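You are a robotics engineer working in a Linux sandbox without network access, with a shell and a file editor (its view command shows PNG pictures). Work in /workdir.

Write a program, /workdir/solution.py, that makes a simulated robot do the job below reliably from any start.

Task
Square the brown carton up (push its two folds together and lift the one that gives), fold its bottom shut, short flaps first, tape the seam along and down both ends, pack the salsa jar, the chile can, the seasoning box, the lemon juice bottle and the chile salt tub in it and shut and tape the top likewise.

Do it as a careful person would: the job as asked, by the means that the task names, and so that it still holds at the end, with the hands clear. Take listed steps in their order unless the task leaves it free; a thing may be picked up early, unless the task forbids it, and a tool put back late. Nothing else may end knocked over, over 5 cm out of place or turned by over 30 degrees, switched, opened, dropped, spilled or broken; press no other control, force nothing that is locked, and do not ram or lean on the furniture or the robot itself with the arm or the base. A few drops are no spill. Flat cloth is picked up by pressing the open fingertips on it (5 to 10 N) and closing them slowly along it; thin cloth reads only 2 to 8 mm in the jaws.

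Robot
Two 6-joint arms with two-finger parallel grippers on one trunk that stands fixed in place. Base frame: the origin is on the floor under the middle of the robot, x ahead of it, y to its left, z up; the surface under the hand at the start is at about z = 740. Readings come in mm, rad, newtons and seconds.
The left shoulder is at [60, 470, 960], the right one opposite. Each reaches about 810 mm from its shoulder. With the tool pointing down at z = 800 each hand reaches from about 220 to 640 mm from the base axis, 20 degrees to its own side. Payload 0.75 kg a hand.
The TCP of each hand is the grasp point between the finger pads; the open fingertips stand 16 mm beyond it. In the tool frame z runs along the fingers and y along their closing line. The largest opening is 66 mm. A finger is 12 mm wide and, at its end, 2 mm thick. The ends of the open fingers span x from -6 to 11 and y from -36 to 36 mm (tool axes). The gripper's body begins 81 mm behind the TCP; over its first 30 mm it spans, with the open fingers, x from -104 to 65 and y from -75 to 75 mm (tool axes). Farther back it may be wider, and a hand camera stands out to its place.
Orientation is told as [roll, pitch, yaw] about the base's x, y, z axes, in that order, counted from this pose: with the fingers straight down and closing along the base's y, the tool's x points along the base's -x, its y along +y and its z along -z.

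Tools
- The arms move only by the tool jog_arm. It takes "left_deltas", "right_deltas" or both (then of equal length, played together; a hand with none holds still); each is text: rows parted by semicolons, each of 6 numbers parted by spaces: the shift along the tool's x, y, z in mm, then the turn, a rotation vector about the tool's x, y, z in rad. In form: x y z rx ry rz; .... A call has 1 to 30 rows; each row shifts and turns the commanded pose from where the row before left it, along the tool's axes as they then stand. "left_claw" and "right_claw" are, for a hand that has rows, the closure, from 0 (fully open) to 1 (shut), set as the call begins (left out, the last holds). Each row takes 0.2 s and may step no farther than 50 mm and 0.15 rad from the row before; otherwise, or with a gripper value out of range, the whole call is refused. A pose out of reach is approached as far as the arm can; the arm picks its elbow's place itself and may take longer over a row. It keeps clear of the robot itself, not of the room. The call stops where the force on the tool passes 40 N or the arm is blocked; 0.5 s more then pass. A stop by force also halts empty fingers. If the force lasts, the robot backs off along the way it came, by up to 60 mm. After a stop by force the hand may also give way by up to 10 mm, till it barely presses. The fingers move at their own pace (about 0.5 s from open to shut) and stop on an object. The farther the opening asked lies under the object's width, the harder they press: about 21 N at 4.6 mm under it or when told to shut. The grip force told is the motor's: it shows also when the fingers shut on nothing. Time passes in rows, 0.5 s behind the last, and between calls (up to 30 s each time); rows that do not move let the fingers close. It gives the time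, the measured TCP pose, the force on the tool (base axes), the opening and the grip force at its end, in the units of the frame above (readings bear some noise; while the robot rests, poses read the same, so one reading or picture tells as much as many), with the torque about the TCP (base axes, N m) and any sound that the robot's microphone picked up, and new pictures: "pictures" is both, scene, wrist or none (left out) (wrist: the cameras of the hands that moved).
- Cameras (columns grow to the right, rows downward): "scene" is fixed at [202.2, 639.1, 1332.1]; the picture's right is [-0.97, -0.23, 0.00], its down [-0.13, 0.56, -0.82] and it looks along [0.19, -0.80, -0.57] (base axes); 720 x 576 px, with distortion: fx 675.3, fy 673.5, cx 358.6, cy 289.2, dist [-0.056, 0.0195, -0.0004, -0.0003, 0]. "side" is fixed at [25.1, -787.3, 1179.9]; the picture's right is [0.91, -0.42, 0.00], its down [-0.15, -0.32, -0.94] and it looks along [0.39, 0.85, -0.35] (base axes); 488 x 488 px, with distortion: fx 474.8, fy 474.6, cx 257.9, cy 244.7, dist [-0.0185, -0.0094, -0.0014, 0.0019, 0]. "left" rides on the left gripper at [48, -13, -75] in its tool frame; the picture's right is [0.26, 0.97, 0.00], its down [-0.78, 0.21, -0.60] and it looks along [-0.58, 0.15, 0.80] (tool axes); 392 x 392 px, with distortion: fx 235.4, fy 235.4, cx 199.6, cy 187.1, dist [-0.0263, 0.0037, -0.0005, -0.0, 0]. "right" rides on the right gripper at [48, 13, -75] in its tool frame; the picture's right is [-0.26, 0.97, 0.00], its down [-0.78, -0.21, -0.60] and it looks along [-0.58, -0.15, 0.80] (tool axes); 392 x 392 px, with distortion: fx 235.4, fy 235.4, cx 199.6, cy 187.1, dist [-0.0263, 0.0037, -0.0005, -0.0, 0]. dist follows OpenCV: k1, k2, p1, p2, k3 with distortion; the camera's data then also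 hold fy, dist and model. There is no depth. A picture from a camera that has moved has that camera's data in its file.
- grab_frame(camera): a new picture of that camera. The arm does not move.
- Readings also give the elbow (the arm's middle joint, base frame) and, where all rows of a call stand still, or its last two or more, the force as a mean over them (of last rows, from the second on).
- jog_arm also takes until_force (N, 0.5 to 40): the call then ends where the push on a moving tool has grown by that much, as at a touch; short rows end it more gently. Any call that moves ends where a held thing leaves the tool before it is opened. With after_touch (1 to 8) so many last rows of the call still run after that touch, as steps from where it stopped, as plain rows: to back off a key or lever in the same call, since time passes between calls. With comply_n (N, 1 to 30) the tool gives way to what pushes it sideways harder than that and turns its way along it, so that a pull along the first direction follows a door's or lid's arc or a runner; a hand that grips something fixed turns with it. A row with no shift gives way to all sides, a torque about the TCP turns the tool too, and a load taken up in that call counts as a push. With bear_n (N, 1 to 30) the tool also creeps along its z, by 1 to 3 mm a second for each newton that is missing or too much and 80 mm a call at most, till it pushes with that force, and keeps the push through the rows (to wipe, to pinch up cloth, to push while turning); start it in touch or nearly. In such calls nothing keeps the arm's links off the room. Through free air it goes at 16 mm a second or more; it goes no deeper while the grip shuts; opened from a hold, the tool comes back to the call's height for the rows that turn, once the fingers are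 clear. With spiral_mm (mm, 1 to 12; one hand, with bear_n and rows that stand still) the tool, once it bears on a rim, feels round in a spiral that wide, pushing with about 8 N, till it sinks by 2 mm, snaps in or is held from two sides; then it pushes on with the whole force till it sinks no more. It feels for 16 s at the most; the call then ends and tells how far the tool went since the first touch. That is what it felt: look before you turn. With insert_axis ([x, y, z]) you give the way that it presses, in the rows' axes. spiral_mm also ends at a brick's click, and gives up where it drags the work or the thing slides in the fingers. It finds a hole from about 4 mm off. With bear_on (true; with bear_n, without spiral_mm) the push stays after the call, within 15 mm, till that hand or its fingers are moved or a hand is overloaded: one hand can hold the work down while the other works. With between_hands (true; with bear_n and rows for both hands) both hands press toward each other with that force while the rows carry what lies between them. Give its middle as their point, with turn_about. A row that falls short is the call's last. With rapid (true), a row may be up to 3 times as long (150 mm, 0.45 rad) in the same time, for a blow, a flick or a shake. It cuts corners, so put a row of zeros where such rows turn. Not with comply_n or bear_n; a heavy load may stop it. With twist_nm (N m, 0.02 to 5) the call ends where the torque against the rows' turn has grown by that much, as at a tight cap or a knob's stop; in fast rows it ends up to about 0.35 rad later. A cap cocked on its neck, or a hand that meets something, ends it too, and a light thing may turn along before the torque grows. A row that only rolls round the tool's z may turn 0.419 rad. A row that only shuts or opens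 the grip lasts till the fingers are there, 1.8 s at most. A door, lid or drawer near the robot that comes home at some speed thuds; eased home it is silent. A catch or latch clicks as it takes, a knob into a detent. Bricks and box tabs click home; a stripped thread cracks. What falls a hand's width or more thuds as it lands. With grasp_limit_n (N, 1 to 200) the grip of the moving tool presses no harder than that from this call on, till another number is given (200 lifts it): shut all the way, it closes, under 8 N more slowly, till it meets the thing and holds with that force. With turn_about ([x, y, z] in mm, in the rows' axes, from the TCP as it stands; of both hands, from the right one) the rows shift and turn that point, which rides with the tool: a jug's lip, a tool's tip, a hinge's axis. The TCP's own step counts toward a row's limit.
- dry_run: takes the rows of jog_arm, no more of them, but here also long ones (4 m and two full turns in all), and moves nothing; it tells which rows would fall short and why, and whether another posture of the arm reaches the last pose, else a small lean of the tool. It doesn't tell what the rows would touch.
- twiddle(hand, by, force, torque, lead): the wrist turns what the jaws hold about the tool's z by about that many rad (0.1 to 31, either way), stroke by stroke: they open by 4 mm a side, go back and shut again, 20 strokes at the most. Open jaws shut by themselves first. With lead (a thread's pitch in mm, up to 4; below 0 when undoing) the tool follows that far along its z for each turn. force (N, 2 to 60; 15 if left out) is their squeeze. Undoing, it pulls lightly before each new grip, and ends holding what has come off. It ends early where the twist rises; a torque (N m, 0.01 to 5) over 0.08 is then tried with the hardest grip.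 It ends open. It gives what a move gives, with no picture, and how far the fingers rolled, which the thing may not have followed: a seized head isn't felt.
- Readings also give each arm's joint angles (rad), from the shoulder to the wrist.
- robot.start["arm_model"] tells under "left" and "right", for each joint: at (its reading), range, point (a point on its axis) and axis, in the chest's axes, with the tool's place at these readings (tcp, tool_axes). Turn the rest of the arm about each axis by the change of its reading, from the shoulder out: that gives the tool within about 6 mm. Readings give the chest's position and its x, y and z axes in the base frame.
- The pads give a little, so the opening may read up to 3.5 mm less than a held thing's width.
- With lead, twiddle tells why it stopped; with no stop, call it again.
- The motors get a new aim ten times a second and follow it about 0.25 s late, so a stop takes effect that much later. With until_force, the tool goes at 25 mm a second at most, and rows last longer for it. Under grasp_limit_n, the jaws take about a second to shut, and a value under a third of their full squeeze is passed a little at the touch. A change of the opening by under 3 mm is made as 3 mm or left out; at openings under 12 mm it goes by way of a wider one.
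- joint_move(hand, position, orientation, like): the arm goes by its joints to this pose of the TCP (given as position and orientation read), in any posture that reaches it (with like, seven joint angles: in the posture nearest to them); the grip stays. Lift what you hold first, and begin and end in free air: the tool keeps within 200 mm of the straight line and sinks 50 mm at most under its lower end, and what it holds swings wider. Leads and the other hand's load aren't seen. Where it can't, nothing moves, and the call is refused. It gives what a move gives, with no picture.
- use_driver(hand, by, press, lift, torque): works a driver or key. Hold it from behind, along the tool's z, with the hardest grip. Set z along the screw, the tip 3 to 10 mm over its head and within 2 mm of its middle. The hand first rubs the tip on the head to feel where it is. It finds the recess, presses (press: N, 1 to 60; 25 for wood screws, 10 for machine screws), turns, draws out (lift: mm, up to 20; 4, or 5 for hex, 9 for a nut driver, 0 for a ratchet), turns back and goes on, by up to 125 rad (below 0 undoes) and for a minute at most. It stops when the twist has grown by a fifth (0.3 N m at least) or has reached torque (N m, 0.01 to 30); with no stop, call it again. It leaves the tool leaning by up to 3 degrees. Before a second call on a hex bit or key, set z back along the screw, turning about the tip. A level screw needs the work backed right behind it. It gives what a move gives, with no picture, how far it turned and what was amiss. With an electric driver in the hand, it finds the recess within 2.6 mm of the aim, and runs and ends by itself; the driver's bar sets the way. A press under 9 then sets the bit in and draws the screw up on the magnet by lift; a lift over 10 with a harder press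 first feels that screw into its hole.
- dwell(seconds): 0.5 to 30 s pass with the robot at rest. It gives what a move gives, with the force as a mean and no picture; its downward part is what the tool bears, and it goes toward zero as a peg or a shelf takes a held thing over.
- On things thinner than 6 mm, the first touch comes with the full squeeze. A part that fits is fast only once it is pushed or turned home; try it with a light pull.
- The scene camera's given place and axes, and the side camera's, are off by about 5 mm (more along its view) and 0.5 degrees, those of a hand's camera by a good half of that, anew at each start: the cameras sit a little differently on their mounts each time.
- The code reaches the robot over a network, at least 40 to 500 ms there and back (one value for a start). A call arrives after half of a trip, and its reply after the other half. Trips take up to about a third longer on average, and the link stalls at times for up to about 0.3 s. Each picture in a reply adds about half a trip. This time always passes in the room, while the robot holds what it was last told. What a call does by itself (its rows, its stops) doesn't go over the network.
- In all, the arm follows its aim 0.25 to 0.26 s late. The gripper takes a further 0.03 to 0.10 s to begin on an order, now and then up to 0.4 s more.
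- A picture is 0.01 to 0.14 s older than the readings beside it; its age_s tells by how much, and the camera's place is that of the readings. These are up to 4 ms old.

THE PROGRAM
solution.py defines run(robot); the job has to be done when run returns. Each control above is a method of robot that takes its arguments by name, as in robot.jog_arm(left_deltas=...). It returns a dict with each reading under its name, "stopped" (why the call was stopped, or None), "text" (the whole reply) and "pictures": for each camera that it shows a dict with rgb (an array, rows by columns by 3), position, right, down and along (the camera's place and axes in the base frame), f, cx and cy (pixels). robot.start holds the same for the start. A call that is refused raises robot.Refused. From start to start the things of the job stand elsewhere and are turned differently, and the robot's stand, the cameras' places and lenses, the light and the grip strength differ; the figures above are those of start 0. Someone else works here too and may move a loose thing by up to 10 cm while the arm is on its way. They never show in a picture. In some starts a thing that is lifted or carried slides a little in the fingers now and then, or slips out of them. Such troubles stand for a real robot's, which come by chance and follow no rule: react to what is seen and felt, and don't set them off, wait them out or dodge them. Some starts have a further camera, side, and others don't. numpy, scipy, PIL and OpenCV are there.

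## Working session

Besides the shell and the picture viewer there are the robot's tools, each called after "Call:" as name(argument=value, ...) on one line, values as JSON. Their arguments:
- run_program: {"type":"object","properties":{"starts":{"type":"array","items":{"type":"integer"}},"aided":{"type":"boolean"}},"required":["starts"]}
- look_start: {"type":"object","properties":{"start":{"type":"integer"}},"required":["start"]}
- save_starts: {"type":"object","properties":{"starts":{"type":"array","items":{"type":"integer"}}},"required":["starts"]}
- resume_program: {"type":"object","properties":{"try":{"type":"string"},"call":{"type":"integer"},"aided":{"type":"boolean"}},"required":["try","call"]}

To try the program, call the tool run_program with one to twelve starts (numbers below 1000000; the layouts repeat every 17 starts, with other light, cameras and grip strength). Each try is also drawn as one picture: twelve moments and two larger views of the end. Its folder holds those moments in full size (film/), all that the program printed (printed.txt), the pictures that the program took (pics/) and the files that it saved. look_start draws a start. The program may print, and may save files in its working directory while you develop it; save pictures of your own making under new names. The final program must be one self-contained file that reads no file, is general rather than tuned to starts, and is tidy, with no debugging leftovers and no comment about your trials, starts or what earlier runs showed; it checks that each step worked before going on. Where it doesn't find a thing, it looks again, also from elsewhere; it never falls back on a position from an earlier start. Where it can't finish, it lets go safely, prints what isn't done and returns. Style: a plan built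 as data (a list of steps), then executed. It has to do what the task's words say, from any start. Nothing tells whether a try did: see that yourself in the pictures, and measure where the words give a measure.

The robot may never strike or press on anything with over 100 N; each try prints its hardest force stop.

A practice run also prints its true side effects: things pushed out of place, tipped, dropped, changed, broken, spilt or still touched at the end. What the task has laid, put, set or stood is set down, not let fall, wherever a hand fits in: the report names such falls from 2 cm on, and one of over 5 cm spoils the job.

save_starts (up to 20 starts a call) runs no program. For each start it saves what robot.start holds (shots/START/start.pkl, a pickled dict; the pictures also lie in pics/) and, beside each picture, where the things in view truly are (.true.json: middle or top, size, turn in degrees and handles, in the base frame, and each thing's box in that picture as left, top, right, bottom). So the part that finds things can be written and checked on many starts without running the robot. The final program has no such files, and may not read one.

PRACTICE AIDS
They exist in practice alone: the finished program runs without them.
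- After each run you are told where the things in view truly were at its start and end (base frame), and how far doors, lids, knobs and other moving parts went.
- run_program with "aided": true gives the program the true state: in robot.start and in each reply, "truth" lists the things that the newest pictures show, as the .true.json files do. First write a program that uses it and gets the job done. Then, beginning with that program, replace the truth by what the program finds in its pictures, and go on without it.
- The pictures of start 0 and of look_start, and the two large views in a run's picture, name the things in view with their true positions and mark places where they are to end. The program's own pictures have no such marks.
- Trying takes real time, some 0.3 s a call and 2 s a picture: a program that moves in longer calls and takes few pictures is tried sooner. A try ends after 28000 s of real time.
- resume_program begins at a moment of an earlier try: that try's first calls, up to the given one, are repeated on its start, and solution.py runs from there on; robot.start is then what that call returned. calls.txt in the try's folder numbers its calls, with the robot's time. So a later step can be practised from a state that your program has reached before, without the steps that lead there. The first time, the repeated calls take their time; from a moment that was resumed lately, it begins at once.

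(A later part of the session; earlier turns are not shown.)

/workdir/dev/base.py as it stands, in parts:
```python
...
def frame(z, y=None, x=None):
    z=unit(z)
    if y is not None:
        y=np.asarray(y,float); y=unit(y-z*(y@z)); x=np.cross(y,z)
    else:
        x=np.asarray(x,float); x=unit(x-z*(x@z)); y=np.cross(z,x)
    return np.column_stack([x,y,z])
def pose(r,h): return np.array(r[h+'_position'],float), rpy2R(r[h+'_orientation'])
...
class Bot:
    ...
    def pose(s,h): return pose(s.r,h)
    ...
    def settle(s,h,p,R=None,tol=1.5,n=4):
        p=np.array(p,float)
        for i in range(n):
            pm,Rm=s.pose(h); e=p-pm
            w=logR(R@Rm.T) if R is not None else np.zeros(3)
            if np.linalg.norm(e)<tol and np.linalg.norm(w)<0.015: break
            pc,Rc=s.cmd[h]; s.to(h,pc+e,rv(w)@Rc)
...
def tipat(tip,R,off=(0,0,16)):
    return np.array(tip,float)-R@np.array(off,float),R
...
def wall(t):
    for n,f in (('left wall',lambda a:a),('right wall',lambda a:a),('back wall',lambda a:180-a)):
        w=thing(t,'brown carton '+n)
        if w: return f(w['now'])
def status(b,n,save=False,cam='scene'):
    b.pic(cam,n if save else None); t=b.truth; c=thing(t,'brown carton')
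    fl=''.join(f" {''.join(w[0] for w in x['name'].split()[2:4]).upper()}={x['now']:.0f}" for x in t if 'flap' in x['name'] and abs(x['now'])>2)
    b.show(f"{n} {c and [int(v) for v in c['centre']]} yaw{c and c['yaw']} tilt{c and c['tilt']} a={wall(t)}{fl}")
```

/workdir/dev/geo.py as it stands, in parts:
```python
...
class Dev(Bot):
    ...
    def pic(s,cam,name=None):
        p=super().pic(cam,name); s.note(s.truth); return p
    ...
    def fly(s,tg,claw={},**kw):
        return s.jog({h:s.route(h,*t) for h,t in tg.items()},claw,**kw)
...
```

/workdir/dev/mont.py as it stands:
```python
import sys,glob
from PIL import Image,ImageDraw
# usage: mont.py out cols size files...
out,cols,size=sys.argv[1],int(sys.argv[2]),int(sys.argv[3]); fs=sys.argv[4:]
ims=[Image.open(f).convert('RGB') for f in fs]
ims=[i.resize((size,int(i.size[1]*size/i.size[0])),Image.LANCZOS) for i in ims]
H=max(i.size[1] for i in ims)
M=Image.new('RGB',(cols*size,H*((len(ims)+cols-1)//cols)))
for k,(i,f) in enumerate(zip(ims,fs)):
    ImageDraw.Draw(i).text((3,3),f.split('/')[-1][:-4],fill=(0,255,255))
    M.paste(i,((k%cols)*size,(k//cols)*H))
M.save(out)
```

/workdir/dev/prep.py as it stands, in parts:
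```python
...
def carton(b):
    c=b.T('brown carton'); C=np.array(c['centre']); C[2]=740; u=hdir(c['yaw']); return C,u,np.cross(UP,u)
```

```bash
cd /workdir; cat > solution.py <<'E'
import sys; sys.path.insert(0,'/workdir/dev')
from prep import *
def run(robot):
    b=Dev(robot)
    st=lambda n,s=False: status(b,n,s)
    st('s'); C,u,v=carton(b)
    LF=C-105*u-72*v; RF=C+245*u-72*v
    def RR(lean): return frame(-u*np.sin(rad(lean))-UP*np.cos(rad(lean)),x=-v)
    RL=RR(-6); Rr=RR(38)
    b.fly({'left':tipat(LF-25*u+50*UP,RL),'right':tipat(RF+20*u+50*UP,Rr)},{'left':1,'right':1})
    b.go({'left':tipat(LF-20*u-7*UP,RL),'right':tipat(RF+18*u-7*UP,Rr)},step=10); st('a')
    b.go({'left':tipat(LF-0*u-2*UP,RL),'right':tipat(RF-10*u+0*UP,Rr)},step=5); st('b',True); b.pic('left','L0'); b.pic('right','R0')
    b.go({'left':tipat(LF+6*u-1*UP,RL),'right':tipat(RF-17*u+5*UP,Rr)},step=5); st('c',True)
    for k in range(6):
        b.by('right',10*UP-2*u*(k>1),step=3); st(f'L{k}',True)
    b.pic('left','L1'); b.pic('right','R1')
E
python3 dev/fake.py 031 103.7 2>&1 | cut -c1-200
```

```text
s   COLL right {('handle', 'rail'): -10, ('roll', 'mount'): -3}
a   COLL right {('handle', 'rail'): -6, ('roll', 'mount'): 0}
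b c L0 L1 L2 L3 L4 L5 
```

Call:
resume_program(try="031_start7", call=59, aided=true)

```text
start 7: the program ran to its end; ended at 133 s after 24 calls; force stops 1, the hardest at 40 N; side effects: kit salsa is still touched; kit chiles is still touched; kit mix is still touched; kit juice is still touched; kit salt is still touched; kit carton left bottom is still touched; picture: runs/034_start7/film.png
truly, at the start (base frame, mm): brown carton middle [315.0, 75.0, 742.0], turned -90.0 degrees; salsa jar middle [417.0, 287.0, 778.0], turned 28.0 degrees; brown carton inside top [268.0, 75.0, 813.0], turned -90.0 degrees; chile can middle [499.0, 32.0, 770.0], turned 83.0 degrees; seasoning box middle [526.0, 219.0, 779.0], turned 67.0 degrees; lemon juice bottle middle [474.0, -83.0, 782.0], turned -48.0 degrees; chile salt tub middle [490.0, -160.0, 781.0], turned -90.0 degrees; brown carton back wall middle [315.0, -65.0, 751.0], turned to 178.0 degrees (shut 90.0, open 0.0); brown carton back top flap middle [404.0, -65.0, 751.0], turned to 0.0 degrees (shut 90.0, open 0.0); brown carton back bottom flap middle [226.0, -65.0, 751.0], turned to 0.0 degrees (shut 90.0, open 0.0); red tape gun middle [356.0, -283.0, 769.0], turned 5.0 degrees; brown carton front top flap middle [404.0, 75.0, 742.0], turned to 0.0 degrees (shut 90.0, open 0.0); brown carton left wall middle [315.0, 110.0, 748.0], turned to 2.0 degrees (shut 90.0, open 0.0); brown carton left top flap middle [400.0, 110.0, 748.0], turned to 0.0 degrees (shut 90.0, open 0.0); brown carton front bottom flap middle [226.0, 75.0, 742.0], turned to 0.0 degrees (shut 90.0, open 0.0); brown carton left bottom flap middle [230.0, 110.0, 748.0], turned to 0.0 degrees (shut 90.0, open 0.0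)
truly, at the end (base frame, mm): brown carton middle [323.0, 82.0, 759.0], turned -94.0 degrees; salsa jar middle [60.0, 243.0, 871.0], turned -35.0 degrees; brown carton inside top [276.0, 97.0, 830.0], turned -94.0 degrees; chile can middle [97.0, 63.0, 863.0], turned 43.0 degrees; seasoning box middle [22.0, 145.0, 872.0], turned 85.0 degrees; lemon juice bottle middle [75.0, -116.0, 875.0], turned -1.0 degrees; chile salt tub middle [67.0, -231.0, 874.0], turned -34.0 degrees; brown carton left bottom flap middle [240.0, 123.0, 759.0], turned to 0.8 degrees (shut 90.0, open 0.0); brown carton right bottom flap middle [225.0, -84.0, 790.0], turned to 0.4 degrees (shut 90.0, open 0.0); brown carton front bottom flap middle [234.0, 88.0, 759.0], turned to -0.4 degrees (shut 90.0, open 0.0); brown carton left wall middle [325.0, 117.0, 759.0], turned to 2.0 degrees (shut 90.0, open 0.0); brown carton back bottom flap middle [224.0, -48.0, 790.0], turned to -0.0 degrees (shut 90.0, open 0.0); brown carton back wall middle [313.0, -54.0, 790.0], turned to 178.0 degrees (shut 90.0, open 0.0); brown carton left top flap middle [410.0, 111.0, 759.0], turned to 0.0 degrees (shut 90.0, open 0.0); red tape gun middle [355.0, -283.0, 769.0], turned 7.0 degrees; brown carton back top flap middle [401.0, -61.0, 790.0], turned to 0.0 degrees (shut 90.0, open 0.0)
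truly, parts that move: brown carton back wall turns from 90 (shut) to 0 (open) degrees: 178 at the start, 178 to 178 on the way, 178 at the end; brown carton back top flap turns from 90 (shut) to 0 (open) degrees: 0 at the start, 0 to 0 on the way, 0 at the end; brown carton back bottom flap turns from 90 (shut) to 0 (open) degrees: 0 at the start, 0 to 0 on the way, -0 at the end; brown carton front top flap turns from 90 (shut) to 0 (open) degrees: 0 at the start, 0 to 0 on the way, 0 at the end; brown carton left wall turns from 90 (shut) to 0 (open) degrees: 2 at the start, 2 to 2 on the way, 2 at the end; brown carton left top flap turns from 90 (shut) to 0 (open) degrees: 0 at the start, 0 to 0 on the way, 0 at the end; brown carton front bottom flap turns from 90 (shut) to 0 (open) degrees: 0 at the start, -0.4 to 0 on the way, -0.4 at the end; brown carton left bottom flap turns from 90 (shut) to 0 (open) degrees: 0 at the start, 0 to 0.8 on the way, 0.8 at the end
s [315, 75, 742] yaw-90.0 tilt0 a=2.0 t=103.7 | l p=[329. 280. 979.] d=[ 1. -0.  1.] F=[-0. -0.  1.] g=65.9 | r p=[ 326. -201.  982.] d=[ 4.  1. -2.] F=[-6. -6. -4.] g=65.7
  COLL right {('handle', 'rail'): -10, ('roll', 'mount'): -3}
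a [315, 75, 742] yaw-90.0 tilt0 a=2.0 t=108.4 | l p=[245. 204. 755.] d=[-2. -3. -6.] F=[-8. 16. 30.] g=0.0 | r p=[ 243. -197.  750.] d=[ 0. -1. -4.] F=[-4. -3.  6.] g=0.0
  COLL right {('handle', 'rail'): -3, ('roll', 'mount'): 0}
  STOP stopped in row 5 (left hand): the force on the tool passed its limit at 40 N (the readings are from after the stop); the commanded pose is now the measured one
b [322, 84, 742] yaw-94.0 tilt0 a=2.0 t=110.7 | l p=[246. 202. 756.] d=[0. 0. 0.] F=[ 2. -3.  0.] g=0.0 | r p=[ 246. -184.  752.] d=[0. 0. 0.] F=[ 2.  3. -1.] g=0.0
c [323, 83, 742] yaw-94.0 tilt0 a=2.0 t=115.2 | l p=[246. 192. 756.] d=[ -3. -16.  -1.] F=[-8. 22. 18.] g=0.0 | r p=[ 242. -179.  749.] d=[ 1. 16.  8.] F=[ -3. -12.  -5.] g=0.0
L0 [323, 83, 744] yaw-94.0 tilt1 a=2.0 t=117.6 | l p=[246. 192. 756.] d=[ -3. -16.  -1.] F=[-6. 22. 18.] g=0.0 | r p=[ 243. -179.  755.] d=[ 0. 16. 12.] F=[  3.  -9. -10.] g=0.0
L1 [323, 83, 747] yaw-93.0 tilt3 a=2.0 t=120.0 | l p=[246. 192. 756.] d=[ -3. -16.  -1.] F=[-6. 20. 19.] g=0.0 | r p=[ 245. -178.  766.] d=[-2. 15. 11.] F=[  4.  -8. -11.] g=0.0
L2 [324, 83, 750] yaw-93.0 tilt5 a=2.0 t=122.6 | l p=[246. 192. 756.] d=[ -3. -16.  -1.] F=[-6. 20. 18.] g=0.0 | r p=[ 247. -176.  777.] d=[-4. 16. 11.] F=[ 4. -8. -9.] g=0.0
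L3 [324, 83, 753] yaw-93.0 tilt6 a=2.0 t=125.3 | l p=[246. 191. 756.] d=[ -3. -16.  -1.] F=[-5. 19. 18.] g=0.0 | r p=[ 248. -175.  788.] d=[-5. 16. 10.] F=[ 5. -9. -9.] g=0.0
L4 [323, 82, 756] yaw-94.0 tilt8 a=2.0 t=127.8 | l p=[246. 191. 756.] d=[ -4. -16.  -1.] F=[-5. 18. 17.] g=0.0 | r p=[ 246. -173.  799.] d=[-3. 16.  9.] F=[ 3. -8. -8.] g=0.0
L5 [322, 82, 759] yaw-94.0 tilt9 a=2.0 t=130.3 | l p=[247. 191. 756.] d=[ -4. -15.  -1.] F=[-3. 17. 16.] g=0.0 | r p=[ 245. -171.  807.] d=[-2. 16. 11.] F=[  2. -10.  -7.] g=0.0
```

```bash
cd /workdir; r=runs/034_start7; python3 dev/mont.py pics/m.png 2 600 $r/L0.png $r/L1.png $r/R0.png $r/R1.png
```

```text
(no output)
```

View /workdir/pics/m.png

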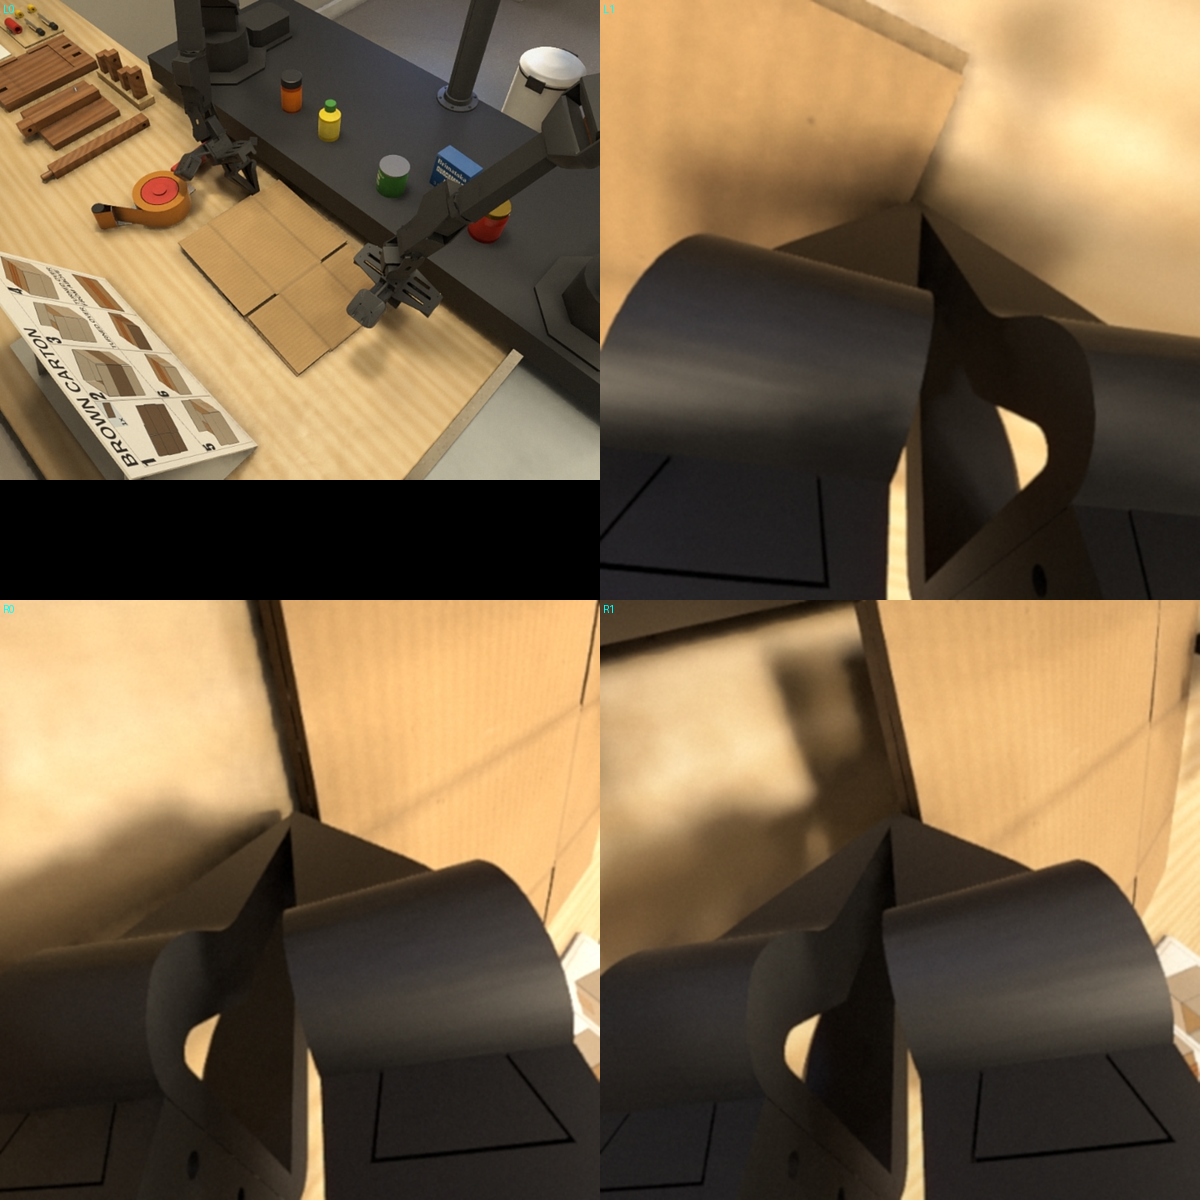

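```bash
cd /workdir
cat > solution.py <<'E'
import sys; sys.path.insert(0,'/workdir/dev')
from prep import *
def run(robot):
    b=Dev(robot)
    st=lambda n,s=False: status(b,n,s)
    st('s'); C,u,v=carton(b)
    LF=C-105*u; RF=C+245*u
    RL=frame(u*np.sin(rad(42))-UP*np.cos(rad(42)),x=-v)
    Rr=frame(-u*np.sin(rad(10))-UP*np.cos(rad(10)),x=u); o=(-6,0,16)
    b.fly({'left':tipat(LF-15*u+50*UP,RL),'right':tipat(RF+18*u+50*UP,Rr,o)},{'left':1,'right':0.3})
    b.go({'left':tipat(LF-13*u-6*UP,RL),'right':tipat(RF+16*u-1*UP,Rr,o)},step=10); st('a')
    b.by('left',10*u+2*UP,step=5)
    b.by('right',-34*u+5*UP,step=5); st('b',True); b.pic('left','LL0'); b.pic('right','R0')
    b.by('right',-14*u+4*UP,step=5); st('c',True)
    for k in range(6):
        b.by('right',10*UP-2*u*(k>1),step=3); st(f'L{k}',True)
    b.pic('left','LL1'); b.pic('right','R1')
E
python3 dev/fake.py 031 103.7 2>&1 | cut -c1-200
```

```text
s   COLL right {('roll', 'finger'): -5}
a   COLL right {('roll', 'finger'): -1}
b c L0 L1 L2 L3 L4 L5 
```

Call:
resume_program(try="031_start7", call=59, aided=true)

```text
start 7: the program ran to its end; ended at 135 s after 25 calls; force stops 0; side effects: kit carton is still touched; kit carton right is still touched; kit carton back is still touched; kit salsa is still touched; kit chiles is still touched; kit mix is still touched; picture: runs/035_start7/film.png
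truly, at the start (base frame, mm): brown carton middle [315.0, 75.0, 742.0], turned -90.0 degrees; salsa jar middle [417.0, 287.0, 778.0], turned 28.0 degrees; brown carton inside top [268.0, 75.0, 813.0], turned -90.0 degrees; chile can middle [499.0, 32.0, 770.0], turned 83.0 degrees; seasoning box middle [526.0, 219.0, 779.0], turned 67.0 degrees; lemon juice bottle middle [474.0, -83.0, 782.0], turned -48.0 degrees; chile salt tub middle [490.0, -160.0, 781.0], turned -90.0 degrees; brown carton back wall middle [315.0, -65.0, 751.0], turned to 178.0 degrees (shut 90.0, open 0.0); brown carton back top flap middle [404.0, -65.0, 751.0], turned to 0.0 degrees (shut 90.0, open 0.0); brown carton back bottom flap middle [226.0, -65.0, 751.0], turned to 0.0 degrees (shut 90.0, open 0.0); red tape gun middle [356.0, -283.0, 769.0], turned 5.0 degrees; brown carton front top flap middle [404.0, 75.0, 742.0], turned to 0.0 degrees (shut 90.0, open 0.0); brown carton left wall middle [315.0, 110.0, 748.0], turned to 2.0 degrees (shut 90.0, open 0.0); brown carton left top flap middle [400.0, 110.0, 748.0], turned to 0.0 degrees (shut 90.0, open 0.0); brown carton front bottom flap middle [226.0, 75.0, 742.0], turned to 0.0 degrees (shut 90.0, open 0.0); brown carton left bottom flap middle [230.0, 110.0, 748.0], turned to 0.0 degrees (shut 90.0, open 0.0)
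truly, at the end (base frame, mm): brown carton middle [313.0, 83.0, 758.0], turned -89.0 degrees; salsa jar middle [61.0, 243.0, 871.0], turned -35.0 degrees; brown carton inside top [265.0, 93.0, 828.0], turned -89.0 degrees; chile can middle [97.0, 63.0, 863.0], turned 43.0 degrees; seasoning box middle [22.0, 145.0, 872.0], turned 85.0 degrees; lemon juice bottle middle [75.0, -116.0, 875.0], turned -1.0 degrees; chile salt tub middle [67.0, -231.0, 874.0], turned -34.0 degrees; brown carton right wall middle [316.0, -90.0, 786.0], turned to 2.0 degrees (shut 90.0, open 0.0); brown carton left wall middle [312.0, 119.0, 759.0], turned to 2.0 degrees (shut 90.0, open 0.0); brown carton left top flap middle [397.0, 121.0, 759.0], turned to 0.0 degrees (shut 90.0, open 0.0); brown carton back wall middle [316.0, -54.0, 787.0], turned to 178.0 degrees (shut 90.0, open 0.0); brown carton right top flap middle [401.0, -88.0, 786.0], turned to -0.0 degrees (shut 90.0, open 0.0); brown carton right bottom flap middle [231.0, -91.0, 786.0], turned to -0.0 degrees (shut 90.0, open 0.0); brown carton front top flap middle [402.0, 85.0, 758.0], turned to 0.1 degrees (shut 90.0, open 0.0); brown carton left bottom flap middle [227.0, 117.0, 758.0], turned to 0.0 degrees (shut 90.0, open 0.0); red tape gun middle [356.0, -283.0, 769.0], turned 5.0 degrees
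truly, parts that move: brown carton back wall turns from 90 (shut) to 0 (open) degrees: 178 at the start, 178 to 178 on the way, 178 at the end; brown carton back top flap turns from 90 (shut) to 0 (open) degrees: 0 at the start, 0 to 0 on the way, 0 at the end; brown carton back bottom flap turns from 90 (shut) to 0 (open) degrees: 0 at the start, 0 to 0 on the way, 0 at the end; brown carton front top flap turns from 90 (shut) to 0 (open) degrees: 0 at the start, 0 to 0.1 on the way, 0.1 at the end; brown carton left wall turns from 90 (shut) to 0 (open) degrees: 2 at the start, 2 to 2 on the way, 2 at the end; brown carton left top flap turns from 90 (shut) to 0 (open) degrees: 0 at the start, 0 to 0 on the way, 0 at the end; brown carton front bottom flap turns from 90 (shut) to 0 (open) degrees: 0 at the start, 0 to 0 on the way, 0 at the end; brown carton left bottom flap turns from 90 (shut) to 0 (open) degrees: 0 at the start, 0 to 0 on the way, 0 at the end
s [315, 75, 742] yaw-90.0 tilt0 a=2.0 t=103.7 | l p=[329. 280. 979.] d=[ 1. -0.  1.] F=[-0. -0.  1.] g=65.9 | r p=[ 326. -201.  982.] d=[ 4.  1. -2.] F=[-6. -6. -4.] g=65.7
  COLL right {('roll', 'finger'): -5}
a [315, 75, 742] yaw-90.0 tilt0 a=2.0 t=109.6 | l p=[315. 203. 747.] d=[-0.  1. -2.] F=[-5.  5.  9.] g=0.0 | r p=[ 317. -192.  761.] d=[-2. -3. -7.] F=[-3. -3.  8.] g=45.4
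  COLL right {('roll', 'finger'): -1}
b [310, 77, 742] yaw-88.0 tilt0 a=2.0 t=113.9 | l p=[317. 195. 748.] d=[-2. -1. -0.] F=[-2.  5.  4.] g=0.0 | r p=[ 321. -167.  761.] d=[-6.  7. -2.] F=[ -7. -12.   5.] g=45.6
c [315, 82, 742] yaw-89.0 tilt0 a=2.0 t=117.4 | l p=[322. 199. 748.] d=[-7. -6.  0.] F=[-2.  8.  2.] g=0.0 | r p=[ 324. -161.  763.] d=[-9. 15. -0.] F=[ -5. -16.   4.] g=45.6
L0 [313, 82, 742] yaw-89.0 tilt0 a=2.0 t=119.8 | l p=[322. 199. 747.] d=[-7. -6.  0.] F=[-2.  6.  4.] g=0.0 | r p=[ 320. -161.  764.] d=[-5. 14.  9.] F=[ 2. -6. -8.] g=45.8
L1 [313, 82, 745] yaw-89.0 tilt2 a=2.0 t=122.4 | l p=[322. 199. 747.] d=[-7. -6.  0.] F=[-1.  7.  4.] g=0.0 | r p=[ 319. -161.  772.] d=[-4. 14. 11.] F=[ 1. -6. -9.] g=45.8
L2 [313, 82, 748] yaw-89.0 tilt3 a=2.0 t=125.0 | l p=[322. 199. 747.] d=[-7. -6.  0.] F=[-0.  8.  4.] g=0.0 | r p=[ 320. -160.  782.] d=[-5. 15. 10.] F=[ 1. -7. -9.] g=45.8
L3 [313, 82, 751] yaw-89.0 tilt5 a=2.0 t=127.4 | l p=[322. 199. 747.] d=[-7. -6.  0.] F=[-2.  8.  5.] g=0.0 | r p=[ 320. -158.  793.] d=[-5. 15. 10.] F=[ 2. -7. -8.] g=45.8
L4 [313, 83, 754] yaw-89.0 tilt7 a=2.0 t=129.9 | l p=[322. 199. 747.] d=[-7. -6.  0.] F=[-0.  6.  3.] g=0.0 | r p=[ 320. -157.  802.] d=[-5. 16. 11.] F=[ 0. -7. -7.] g=45.6
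L5 [313, 83, 757] yaw-89.0 tilt9 a=2.0 t=132.5 | l p=[322. 199. 747.] d=[-7. -5.  0.] F=[-0.  8.  3.] g=0.0 | r p=[ 320. -154.  813.] d=[-5. 16. 10.] F=[ 0. -7. -8.] g=45.6
```

```bash
cd /workdir; cat > solution.py <<'E'
import sys; sys.path.insert(0,'/workdir/dev')
from prep import *
def run(robot):
    b=Dev(robot)
    st=lambda n,s=False: status(b,n,s)
    st('s'); C,u,v=carton(b)
    p,R=b.cmd['right']; piv=p+R@[-8,0,9]; Q=rv(-v*rad(14)); print((Q@R)[:,2]@u)
    b.to('right',piv+Q@(p-piv),Q@R,turn=0.05); st('r')
    for k in range(5):
        b.go({'left':(b.cmd['left'][0]+5*u,None),'right':(b.cmd['right'][0]-5*u-0.8*UP,None)},step=2); st(f'L{k}',True)
        if wall(b.truth)>8: break
    b.pic('left','LL1'); b.pic('right','R1')
E
tail -4 runs/035_start7/calls.txt;python3 dev/fake.py 035 133 2>&1 | cut -c1-200
```

```text
81 132.5 s jog_arm
82 132.8 s grab_frame
83 133.6 s grab_frame
84 134.2 s grab_frame
s 0.06978213560012003
r L0 L1 L2 L3 L4 
```

Call:
resume_program(try="035_start7", call=81, aided=true)

```text
start 7: the program ran to its end; ended at 148 s after 15 calls; force stops 0; side effects: kit carton is still touched; kit salsa is still touched; kit chiles is still touched; kit mix is still touched; kit juice is still touched; kit salt is still touched; picture: runs/036_start7/film.png
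truly, at the start (base frame, mm): brown carton middle [315.0, 75.0, 742.0], turned -90.0 degrees; salsa jar middle [417.0, 287.0, 778.0], turned 28.0 degrees; brown carton inside top [268.0, 75.0, 813.0], turned -90.0 degrees; chile can middle [499.0, 32.0, 770.0], turned 83.0 degrees; seasoning box middle [526.0, 219.0, 779.0], turned 67.0 degrees; lemon juice bottle middle [474.0, -83.0, 782.0], turned -48.0 degrees; chile salt tub middle [490.0, -160.0, 781.0], turned -90.0 degrees; brown carton back wall middle [315.0, -65.0, 751.0], turned to 178.0 degrees (shut 90.0, open 0.0); brown carton back top flap middle [404.0, -65.0, 751.0], turned to 0.0 degrees (shut 90.0, open 0.0); brown carton back bottom flap middle [226.0, -65.0, 751.0], turned to 0.0 degrees (shut 90.0, open 0.0); red tape gun middle [356.0, -283.0, 769.0], turned 5.0 degrees; brown carton front top flap middle [404.0, 75.0, 742.0], turned to 0.0 degrees (shut 90.0, open 0.0); brown carton left wall middle [315.0, 110.0, 748.0], turned to 2.0 degrees (shut 90.0, open 0.0); brown carton left top flap middle [400.0, 110.0, 748.0], turned to 0.0 degrees (shut 90.0, open 0.0); brown carton front bottom flap middle [226.0, 75.0, 742.0], turned to 0.0 degrees (shut 90.0, open 0.0); brown carton left bottom flap middle [230.0, 110.0, 748.0], turned to 0.0 degrees (shut 90.0, open 0.0)
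truly, at the end (base frame, mm): brown carton middle [311.0, 53.0, 744.0], turned -91.0 degrees; salsa jar middle [61.0, 243.0, 871.0], turned -35.0 degrees; brown carton inside top [264.0, 52.0, 816.0], turned -91.0 degrees; chile can middle [97.0, 63.0, 863.0], turned 43.0 degrees; seasoning box middle [22.0, 145.0, 872.0], turned 85.0 degrees; lemon juice bottle middle [75.0, -116.0, 875.0], turned -1.0 degrees; chile salt tub middle [67.0, -231.0, 874.0], turned -34.0 degrees; brown carton left wall middle [311.0, 88.0, 752.0], turned to 2.0 degrees (shut 90.0, open 0.0); brown carton back wall middle [309.0, -87.0, 750.0], turned to 178.0 degrees (shut 90.0, open 0.0); brown carton left top flap middle [396.0, 87.0, 752.0], turned to 0.1 degrees (shut 90.0, open 0.0); brown carton back top flap middle [398.0, -88.0, 750.0], turned to 0.1 degrees (shut 90.0, open 0.0); brown carton left bottom flap middle [226.0, 89.0, 752.0], turned to 0.1 degrees (shut 90.0, open 0.0); brown carton back bottom flap middle [221.0, -86.0, 749.0], turned to 0.3 degrees (shut 90.0, open 0.0); brown carton front top flap middle [400.0, 52.0, 744.0], turned to 0.0 degrees (shut 90.0, open 0.0); brown carton front bottom flap middle [222.0, 54.0, 744.0], turned to 0.0 degrees (shut 90.0, open 0.0); red tape gun middle [356.0, -283.0, 769.0], turned 5.0 degrees
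truly, parts that move: brown carton back wall turns from 90 (shut) to 0 (open) degrees: 178 at the start, 178 to 178 on the way, 178 at the end; brown carton back top flap turns from 90 (shut) to 0 (open) degrees: 0 at the start, 0 to 0.1 on the way, 0.1 at the end; brown carton back bottom flap turns from 90 (shut) to 0 (open) degrees: 0 at the start, 0 to 0.3 on the way, 0.3 at the end; brown carton front top flap turns from 90 (shut) to 0 (open) degrees: 0 at the start, 0 to 0.1 on the way, 0 at the end; brown carton left wall turns from 90 (shut) to 0 (open) degrees: 2 at the start, 2 to 2 on the way, 2 at the end; brown carton left top flap turns from 90 (shut) to 0 (open) degrees: 0 at the start, 0 to 0.1 on the way, 0.1 at the end; brown carton front bottom flap turns from 90 (shut) to 0 (open) degrees: 0 at the start, 0 to 0.1 on the way, 0 at the end; brown carton left bottom flap turns from 90 (shut) to 0 (open) degrees: 0 at the start, 0 to 0.1 on the way, 0.1 at the end
s [313, 83, 757] yaw-89.0 tilt9 a=2.0 t=132.5 | l p=[322. 199. 747.] d=[-7. -5.  1.] F=[-0.  7.  4.] g=0.0 | r p=[ 320. -155.  813.] d=[-4. 16. 10.] F=[ 2. -6. -8.] g=45.6
0.06978213560012003
r [311, 76, 743] yaw-90.0 tilt1 a=2.0 t=134.9 | l p=[315. 193. 748.] d=[-0.  1.  0.] F=[-2.  2.  2.] g=0.0 | r p=[ 315. -137.  828.] d=[-0.  0. -4.] F=[-7. -9.  2.] g=45.6
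L0 [311, 72, 744] yaw-90.0 tilt1 a=2.0 t=136.9 | l p=[314. 189. 748.] d=[ 1.  0. -1.] F=[-3.  4.  4.] g=0.0 | r p=[ 316. -133.  828.] d=[-1.  1. -4.] F=[-6. -9.  0.] g=45.6
L1 [311, 67, 745] yaw-90.0 tilt2 a=2.0 t=139.2 | l p=[314. 184. 749.] d=[ 1. -0. -1.] F=[-3.  4.  4.] g=0.0 | r p=[ 315. -128.  827.] d=[-1.  2. -4.] F=[-6. -8.  0.] g=45.6
L2 [311, 62, 745] yaw-90.0 tilt2 a=2.0 t=141.4 | l p=[315. 178. 749.] d=[ 0.  1. -2.] F=[-4.  4.  6.] g=0.0 | r p=[ 316. -123.  826.] d=[-2.  2. -4.] F=[-6. -9.  1.] g=45.6
L3 [311, 58, 745] yaw-90.0 tilt2 a=2.0 t=143.6 | l p=[315. 174. 749.] d=[ 1. -0. -1.] F=[-4.  5.  4.] g=0.0 | r p=[ 316. -117.  826.] d=[-2.  1. -4.] F=[ -6. -10.   2.] g=45.6
L4 [311, 53, 744] yaw-91.0 tilt1 a=2.0 t=146.0 | l p=[315. 170. 749.] d=[ 0. -1. -1.] F=[-4.  5.  6.] g=0.0 | r p=[ 316. -113.  825.] d=[-2.  1. -5.] F=[ -6. -10.   2.] g=45.6
```

```bash
cd /workdir; cat > solution.py <<'E'
import sys; sys.path.insert(0,'/workdir/dev')
from prep import *
def run(robot):
    b=Dev(robot)
    st=lambda n,s=False: status(b,n,s)
    st('s'); C,u,v=carton(b)
    for k in range(6):
        b.go({'left':(b.cmd['left'][0]+5*u+1.2*v,None),'right':(b.cmd['right'][0]-5*u+1*UP+1.2*v,None)},step=2); st(f'L{k}',True)
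        if wall(b.truth)>8 or b.r['stopped']: break
E
grep -n "122.4" runs/035_start7/calls.txt
```

```text
73:73 122.4 s jog_arm
```

Call:
resume_program(try="035_start7", call=73, aided=true)

```text
start 7: the program ran to its end; ended at 136 s after 13 calls; force stops 1, the hardest at 40 N; side effects: kit carton is still touched; kit salsa is still touched; kit chiles is still touched; kit mix is still touched; kit juice is still touched; kit salt is still touched; picture: runs/037_start7/film.png
truly, at the start (base frame, mm): brown carton middle [315.0, 75.0, 742.0], turned -90.0 degrees; salsa jar middle [417.0, 287.0, 778.0], turned 28.0 degrees; brown carton inside top [268.0, 75.0, 813.0], turned -90.0 degrees; chile can middle [499.0, 32.0, 770.0], turned 83.0 degrees; seasoning box middle [526.0, 219.0, 779.0], turned 67.0 degrees; lemon juice bottle middle [474.0, -83.0, 782.0], turned -48.0 degrees; chile salt tub middle [490.0, -160.0, 781.0], turned -90.0 degrees; brown carton back wall middle [315.0, -65.0, 751.0], turned to 178.0 degrees (shut 90.0, open 0.0); brown carton back top flap middle [404.0, -65.0, 751.0], turned to 0.0 degrees (shut 90.0, open 0.0); brown carton back bottom flap middle [226.0, -65.0, 751.0], turned to 0.0 degrees (shut 90.0, open 0.0); red tape gun middle [356.0, -283.0, 769.0], turned 5.0 degrees; brown carton front top flap middle [404.0, 75.0, 742.0], turned to 0.0 degrees (shut 90.0, open 0.0); brown carton left wall middle [315.0, 110.0, 748.0], turned to 2.0 degrees (shut 90.0, open 0.0); brown carton left top flap middle [400.0, 110.0, 748.0], turned to 0.0 degrees (shut 90.0, open 0.0); brown carton front bottom flap middle [226.0, 75.0, 742.0], turned to 0.0 degrees (shut 90.0, open 0.0); brown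 carton left bottom flap middle [230.0, 110.0, 748.0], turned to 0.0 degrees (shut 90.0, open 0.0)
truly, at the end (base frame, mm): brown carton middle [328.0, 80.0, 742.0], turned -89.0 degrees; salsa jar middle [61.0, 243.0, 871.0], turned -35.0 degrees; brown carton inside top [281.0, 79.0, 814.0], turned -89.0 degrees; chile can middle [97.0, 63.0, 863.0], turned 43.0 degrees; seasoning box middle [22.0, 145.0, 872.0], turned 85.0 degrees; lemon juice bottle middle [75.0, -116.0, 875.0], turned -1.0 degrees; chile salt tub middle [67.0, -231.0, 874.0], turned -34.0 degrees; brown carton right wall middle [331.0, -95.0, 744.0], turned to 2.0 degrees (shut 90.0, open 0.0); brown carton left wall middle [328.0, 115.0, 748.0], turned to 2.0 degrees (shut 90.0, open 0.0); brown carton left top flap middle [413.0, 116.0, 748.0], turned to 0.0 degrees (shut 90.0, open 0.0); brown carton back wall middle [330.0, -60.0, 751.0], turned to 178.0 degrees (shut 90.0, open 0.0); brown carton right top flap middle [416.0, -94.0, 744.0], turned to 0.3 degrees (shut 90.0, open 0.0); red tape gun middle [356.0, -283.0, 769.0], turned 5.0 degrees; brown carton right bottom flap middle [246.0, -96.0, 744.0], turned to -0.1 degrees (shut 90.0, open 0.0); brown carton front top flap middle [417.0, 81.0, 742.0], turned to 0.1 degrees (shut 90.0, open 0.0); brown carton left bottom flap middle [243.0, 114.0, 748.0], turned to 0.0 degrees (shut 90.0, open 0.0)
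truly, parts that move: brown carton back wall turns from 90 (shut) to 0 (open) degrees: 178 at the start, 178 to 178 on the way, 178 at the end; brown carton back top flap turns from 90 (shut) to 0 (open) degrees: 0 at the start, 0 to 0.1 on the way, 0.1 at the end; brown carton back bottom flap turns from 90 (shut) to 0 (open) degrees: 0 at the start, 0 to 0.1 on the way, 0.1 at the end; brown carton front top flap turns from 90 (shut) to 0 (open) degrees: 0 at the start, 0 to 0.1 on the way, 0.1 at the end; brown carton left wall turns from 90 (shut) to 0 (open) degrees: 2 at the start, 2 to 2 on the way, 2 at the end; brown carton left top flap turns from 90 (shut) to 0 (open) degrees: 0 at the start, 0 to 0 on the way, 0 at the end; brown carton front bottom flap turns from 90 (shut) to 0 (open) degrees: 0 at the start, 0 to 0.1 on the way, 0 at the end; brown carton left bottom flap turns from 90 (shut) to 0 (open) degrees: 0 at the start, 0 to 0 on the way, 0 at the end
s [313, 82, 745] yaw-89.0 tilt2 a=2.0 t=122.4 | l p=[322. 199. 747.] d=[-7. -6.  1.] F=[-0.  6.  4.] g=0.0 | r p=[ 319. -161.  772.] d=[-4. 14. 11.] F=[ 2. -6. -9.] g=45.8
L0 [314, 82, 746] yaw-89.0 tilt2 a=2.0 t=124.5 | l p=[323. 200. 747.] d=[ -7. -11.   0.] F=[-7. 15. 10.] g=0.0 | r p=[ 322. -160.  774.] d=[-5. 18.  9.] F=[ -4. -15.  -4.] g=45.8
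L1 [317, 82, 746] yaw-89.0 tilt3 a=2.0 t=126.8 | l p=[327. 199. 747.] d=[ -9. -15.   0.] F=[-7. 18. 11.] g=0.0 | r p=[ 324. -159.  777.] d=[-7. 23.  8.] F=[ -5. -19.  -1.] g=45.8
L2 [322, 81, 747] yaw-89.0 tilt3 a=2.0 t=129.1 | l p=[332. 198. 747.] d=[-13. -19.   1.] F=[-7. 21. 13.] g=0.0 | r p=[ 328. -160.  779.] d=[-10.  28.   7.] F=[ -8. -24.   3.] g=45.8
L3 [325, 81, 747] yaw-89.0 tilt3 a=2.0 t=131.3 | l p=[334. 197. 747.] d=[-14. -23.   1.] F=[-10.  27.  19.] g=0.0 | r p=[ 332. -160.  781.] d=[-12.  33.   6.] F=[-11. -30.   6.] g=45.8
L4 [328, 80, 747] yaw-89.0 tilt3 a=2.0 t=133.7 | l p=[338. 197. 747.] d=[-17. -28.   1.] F=[-10.  30.  21.] g=0.0 | r p=[ 336. -160.  780.] d=[-16.  39.   8.] F=[-10. -34.   5.] g=45.8
  STOP stopped in row 1 (left hand): the force on the tool passed its limit at 40 N (the readings are from after the stop); the commanded pose is now the measured one
L5 [328, 80, 742] yaw-89.0 tilt0 a=2.0 t=135.5 | l p=[338. 196. 748.] d=[0. 0. 0.] F=[-1.  1.  2.] g=0.0 | r p=[ 336. -161.  780.] d=[0. 0. 0.] F=[-2. -3. -0.] g=45.6
```

```bash
cd /workdir
cat > solution.py <<'E'
import sys; sys.path.insert(0,'/workdir/dev')
from prep import *
def run(robot):
    b=Dev(robot)
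    st=lambda n,s=False: status(b,n,s)
    st('s'); C,u,v=carton(b); h='left'
    R=frame(-UP,x=-v); P=C+35*u
    b.fly({h:tipat(P+60*UP,R)},{h:0}); b.to(h,*tipat(P+2*UP,R),step=10); st('press')
    Q=rv(UP*rad(-15))
    b.to(h,*tipat(P+2*UP,Q@R),turn=0.04); st('rot')
    b.to(h,*tipat(P+2*UP+[0,30,0],R),turn=0.04,step=5); st('rot')
    b.to(h,*tipat(P+2*UP+[-17,66,0],R),step=5); st('drag')
    b.by(h,(0,0,70)); st('up'); C,u,v=carton(b)
    oR=(0,-34,16)
    def RR(lean): return frame(-u*np.sin(rad(lean))-UP*np.cos(rad(lean)),x=-v)
    RL=frame(-v*np.sin(rad(25))-UP*np.cos(rad(25)),x=-u); oL=(0,2*np.sign(-RL[:,1]@v),16)
    E=C+119*v+15*u; CR=C+105*u+70*v
    def tip(): p,R=b.pose(h); d=p+R@oL-E; return np.array([d@u,d@v,d[2]]).round(1)
    b.fly({h:tipat(E+60*UP,RL,oL),'right':tipat(CR+160*u+70*UP,RR(20),oR)},{h:1,'right':0})
    for d in (-6,-3,0,2.5,5,7.5):
        b.to(h,*tipat(E+d*v+26*UP,RL,oL))
        b.settle(h,*tipat(E+d*v+18*UP,RL,oL),tol=1,n=3); t0=tip()
        b.by(h,(0,0,-24),step=6); print('tip',t0,tip())
        if d==-6: z0=tip()[2]
        elif tip()[2]<z0-4: break
    b.by(h,(0,0,-5),step=3); b.pic(h,'LL'); print(tip())
    b.to('right',*tipat(CR+158*u-4*UP,RR(25),oR),step=10); st('a0')
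    b.to('right',*tipat(CR+128*u+1*UP,RR(25),oR),step=4); st('a1',True)
    def arc(a,r=130): return tipat(CR+2*UP+r*(u*np.cos(rad(a))+UP*np.sin(rad(a))),RR(min(25+a,60)),oR)
    for k,a in enumerate([10,20,32,45]):
        b.to('right',*arc(a),step=5); st(f'b{k}',True); print(tip())
E
python3 dev/fake.py 031 103.7 2>&1 | grep -v '^tip\|^\[' | cut -c1-200
```

```text
s press rot rot drag up   IK left 31 [ 0.72  1.22  0.03  0.31  2.02 -0.76]
  IK left 136 [ 0.73  1.22  0.03  0.31  2.   -0.76]
  IK left 143 [ 0.73  1.22  0.03  0.32  2.03 -0.75]
  IK left 167 [ 0.73  1.22  0.03  0.33  2.1  -0.72]
  IK left 129 [ 0.72  1.22  0.16  0.3   1.91 -0.79]
  IK left 145 [ 0.72  1.22  0.03  0.31  1.98 -0.77]
  IK left 166 [ 0.72  1.22  0.03  0.32  2.06 -0.74]
  IK left 28 [ 0.72  1.22  0.11  0.3   1.93 -0.79]
  IK left 134 [ 0.72  1.22  0.22  0.3   1.87 -0.81]
  IK left 166 [ 0.72  1.22  0.03  0.31  2.01 -0.76]
  IK left 121 [ 0.72  1.22  0.39  0.28  1.8  -0.83]
  IK left 108 [ 0.72  1.18  0.46  0.28  1.75 -0.85]
  IK left 132 [ 0.72  1.22  0.46  0.28  1.71 -0.86]
  IK left 54 [ 0.72  1.22  0.16  0.29  1.91 -0.81]
  IK left 107 [ 0.72  1.16  0.46  0.28  1.74 -0.85]
  IK left 132 [ 0.72  1.22  0.46  0.28  1.71 -0.86]
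  IK left 60 [ 0.71  1.22  0.16  0.29  1.9  -0.81]
  IK left 107 [ 0.71  1.15  0.46  0.28  1.74 -0.86]
  IK left 132 [ 0.71  1.2   0.46  0.28  1.71 -0.86]
  IK left 137 [ 0.71  1.21  0.46  0.28  1.7  -0.87]
  COLL right {('roll', 'finger'): -19, ('roll', 'rail'): -2}
a0   COLL right {('roll', 'finger'): -12, ('roll', 'rail'): -1}
a1 b0 [ -0.    7.5 -11. ]
b1 [ -0.    7.5 -11. ]
b2 [ -0.    7.5 -11. ]
b3 [ -0.    7.5 -11. ]
```

Call:
resume_program(try="031_start7", call=59, aided=true)

```text
start 7: the program ran to its end; ended at 159 s after 40 calls; force stops 0; side effects: kit carton back bottom is still touched; kit carton right top is still touched; kit carton front top is still touched; kit salsa is still touched; kit chiles is still touched; kit mix is still touched; picture: runs/038_start7/film.png
truly, at the start (base frame, mm): brown carton middle [315.0, 75.0, 742.0], turned -90.0 degrees; salsa jar middle [417.0, 287.0, 778.0], turned 28.0 degrees; brown carton inside top [268.0, 75.0, 813.0], turned -90.0 degrees; chile can middle [499.0, 32.0, 770.0], turned 83.0 degrees; seasoning box middle [526.0, 219.0, 779.0], turned 67.0 degrees; lemon juice bottle middle [474.0, -83.0, 782.0], turned -48.0 degrees; chile salt tub middle [490.0, -160.0, 781.0], turned -90.0 degrees; brown carton back wall middle [315.0, -65.0, 751.0], turned to 178.0 degrees (shut 90.0, open 0.0); brown carton back top flap middle [404.0, -65.0, 751.0], turned to 0.0 degrees (shut 90.0, open 0.0); brown carton back bottom flap middle [226.0, -65.0, 751.0], turned to 0.0 degrees (shut 90.0, open 0.0); red tape gun middle [356.0, -283.0, 769.0], turned 5.0 degrees; brown carton front top flap middle [404.0, 75.0, 742.0], turned to 0.0 degrees (shut 90.0, open 0.0);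 brown carton left wall middle [315.0, 110.0, 748.0], turned to 2.0 degrees (shut 90.0, open 0.0); brown carton left top flap middle [400.0, 110.0, 748.0], turned to 0.0 degrees (shut 90.0, open 0.0); brown carton front bottom flap middle [226.0, 75.0, 742.0], turned to 0.0 degrees (shut 90.0, open 0.0); brown carton left bottom flap middle [230.0, 110.0, 748.0], turned to 0.0 degrees (shut 90.0, open 0.0)
truly, at the end (base frame, mm): brown carton middle [299.0, 132.0, 760.0], turned -88.0 degrees; salsa jar middle [60.0, 243.0, 871.0], turned -35.0 degrees; brown carton inside top [241.0, 134.0, 823.0], turned -88.0 degrees; chile can middle [97.0, 62.0, 863.0], turned 43.0 degrees; seasoning box middle [21.0, 145.0, 872.0], turned 85.0 degrees; lemon juice bottle middle [75.0, -116.0, 875.0], turned -1.0 degrees; chile salt tub middle [67.0, -231.0, 874.0], turned -34.0 degrees; brown carton front top flap middle [385.0, 135.0, 758.0], turned to -25.8 degrees (shut 90.0, open 0.0); brown carton right top flap middle [385.0, -36.0, 801.0], turned to 2.6 degrees (shut 90.0, open 0.0); brown carton left top flap middle [378.0, 174.0, 791.0], turned to 0.4 degrees (shut 90.0, open 0.0); brown carton back top flap middle [384.0, 2.0, 820.0], turned to -1.6 degrees (shut 90.0, open 0.0); brown carton right wall middle [301.0, -40.0, 787.0], turned to 14.0 degrees (shut 90.0, open 0.0); brown carton back wall middle [297.0, -1.0, 805.0], turned to 166.0 degrees (shut 90.0, open 0.0); brown carton left wall middle [294.0, 171.0, 778.0], turned to 14.0 degrees (shut 90.0, open 0.0); brown carton back bottom flap middle [210.0, -5.0, 787.0], turned to 7.1 degrees (shut 90.0, open 0.0); red tape gun middle [356.0, -283.0, 769.0], turned 5.0 degrees
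truly, parts that move: brown carton back wall turns from 90 (shut) to 0 (open) degrees: 178 at the start, 166 to 178 on the way, 166 at the end; brown carton back top flap turns from 90 (shut) to 0 (open) degrees: 0 at the start, -1.6 to 0 on the way, -1.6 at the end; brown carton back bottom flap turns from 90 (shut) to 0 (open) degrees: 0 at the start, 0 to 7.1 on the way, 7.1 at the end; brown carton front top flap turns from 90 (shut) to 0 (open) degrees: 0 at the start, -25.8 to 0 on the way, -25.8 at the end; brown carton left wall turns from 90 (shut) to 0 (open) degrees: 2 at the start, 2 to 14 on the way, 14 at the end; brown carton left top flap turns from 90 (shut) to 0 (open) degrees: 0 at the start, 0 to 0.5 on the way, 0.4 at the end; brown carton front bottom flap turns from 90 (shut) to 0 (open) degrees: 0 at the start, 0 to 5.9 on the way, 5.9 at the end; brown carton left bottom flap turns from 90 (shut) to 0 (open) degrees: 0 at the start, 0 to 0 on the way, 0 at the end
s [315, 75, 742] yaw-90.0 tilt0 a=2.0 t=103.7 | l p=[329. 280. 979.] d=[ 1. -0.  1.] F=[-0. -0.  1.] g=65.9 | r p=[ 326. -201.  982.] d=[ 4.  1. -2.] F=[-6. -6. -4.] g=65.7
press [315, 75, 742] yaw-90.0 tilt0 a=2.0 t=108.6 | l p=[319.  38. 766.] d=[-4.  2. -8.] F=[ 1.  2. 10.] g=65.7 | r p=[ 327. -201.  982.] d=[ 3.  1. -2.] F=[-5. -5. -2.] g=65.7
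rot [316, 74, 742] yaw-90.0 tilt0 a=2.0 t=111.4 | l p=[318.  37. 766.] d=[-3.  3. -8.] F=[-4.  6. 15.] g=65.9 | r p=[ 327. -200.  982.] d=[ 3.  0. -2.] F=[-4. -4. -2.] g=65.7
rot [309, 92, 742] yaw-89.0 tilt0 a=2.0 t=114.2 | l p=[317.  58. 766.] d=[-2. 12. -8.] F=[  7. -14.   8.] g=65.2 | r p=[ 327. -200.  982.] d=[ 3.  0. -2.] F=[-5. -3. -1.] g=65.7
drag [294, 127, 742] yaw-88.0 tilt0 a=2.0 t=117.2 | l p=[302.  95. 767.] d=[-4. 11. -9.] F=[  7. -13.   8.] g=65.2 | r p=[ 327. -200.  982.] d=[ 3.  0. -2.] F=[-4. -4. -1.] g=65.7
up [293, 131, 742] yaw-88.0 tilt0 a=2.0 t=119.0 | l p=[298. 110. 816.] d=[-0. -4. 12.] F=[ 1. -0. -6.] g=65.9 | r p=[ 328. -200.  982.] d=[ 2.  0. -2.] F=[-3. -4. -1.] g=65.7
tip [ 0.4 -7.9 18.3] [ 1.2 -7.   6.6]
tip [-0.1 -2.3 18. ] [ 2.6  1.3 10.7]
tip [ 0.2  0.8 18.3] [ 0.1  1.4 -0.5]
[ 0.1  1.4 -0.9]
a0 [293, 130, 742] yaw-88.0 tilt0 a=2.0 t=143.6 | l p=[423. 121. 753.] d=[ -2.   3. -10.] F=[-12.  10.  14.] g=0.0 | r p=[ 374. -102.  773.] d=[-3. -4. -8.] F=[ 1. -1. 14.] g=65.5
a1 [293, 130, 742] yaw-88.0 tilt0 a=2.0 t=146.6 | l p=[423. 120. 753.] d=[ -2.   3. -10.] F=[-11.   9.  15.] g=0.0 | r p=[373. -81. 773.] d=[-3.  6. -3.] F=[ -8. -12.   6.] g=65.9
b0 [294, 131, 742] yaw-88.0 tilt0 a=6.4 t=149.7 | l p=[423. 121. 753.] d=[ -3.   3. -10.] F=[-9.  8. 14.] g=0.0 | r p=[376. -90. 786.] d=[-6.  9. 11.] F=[12.  3. -8.] g=65.9
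[-0.3  2.  -1. ]
b1 [295, 131, 746] yaw-88.0 tilt2 a=11.5 FT=-8 t=152.3 | l p=[424. 121. 753.] d=[ -4.   2. -11.] F=[-8.  7. 14.] g=0.0 | r p=[376. -94. 803.] d=[-6. 13. 19.] F=[ 12.   0. -15.] g=65.9
[-0.3  2.8 -0.8]
b2 [297, 132, 755] yaw-88.0 tilt7 a=12.2 FT=-20 BB=5 FB=3 t=155.2 | l p=[424. 122. 757.] d=[ -4.   2. -14.] F=[-8.  7. 20.] g=0.0 | r p=[378. -95. 823.] d=[-8. 18. 25.] F=[  9.  -6. -15.] g=65.9
[-0.9  3.3  2.9]
b3 [299, 132, 760] yaw-88.0 tilt10 a=14.0 FT=-26 RT=3 BB=7 FB=6 t=158.1 | l p=[425. 122. 759.] d=[ -5.   2. -17.] F=[-8.  8. 23.] g=0.0 | r p=[381. -88. 838.] d=[-11.  28.  33.] F=[  4. -13. -19.] g=65.9
[-1.   4.   5.3]
```

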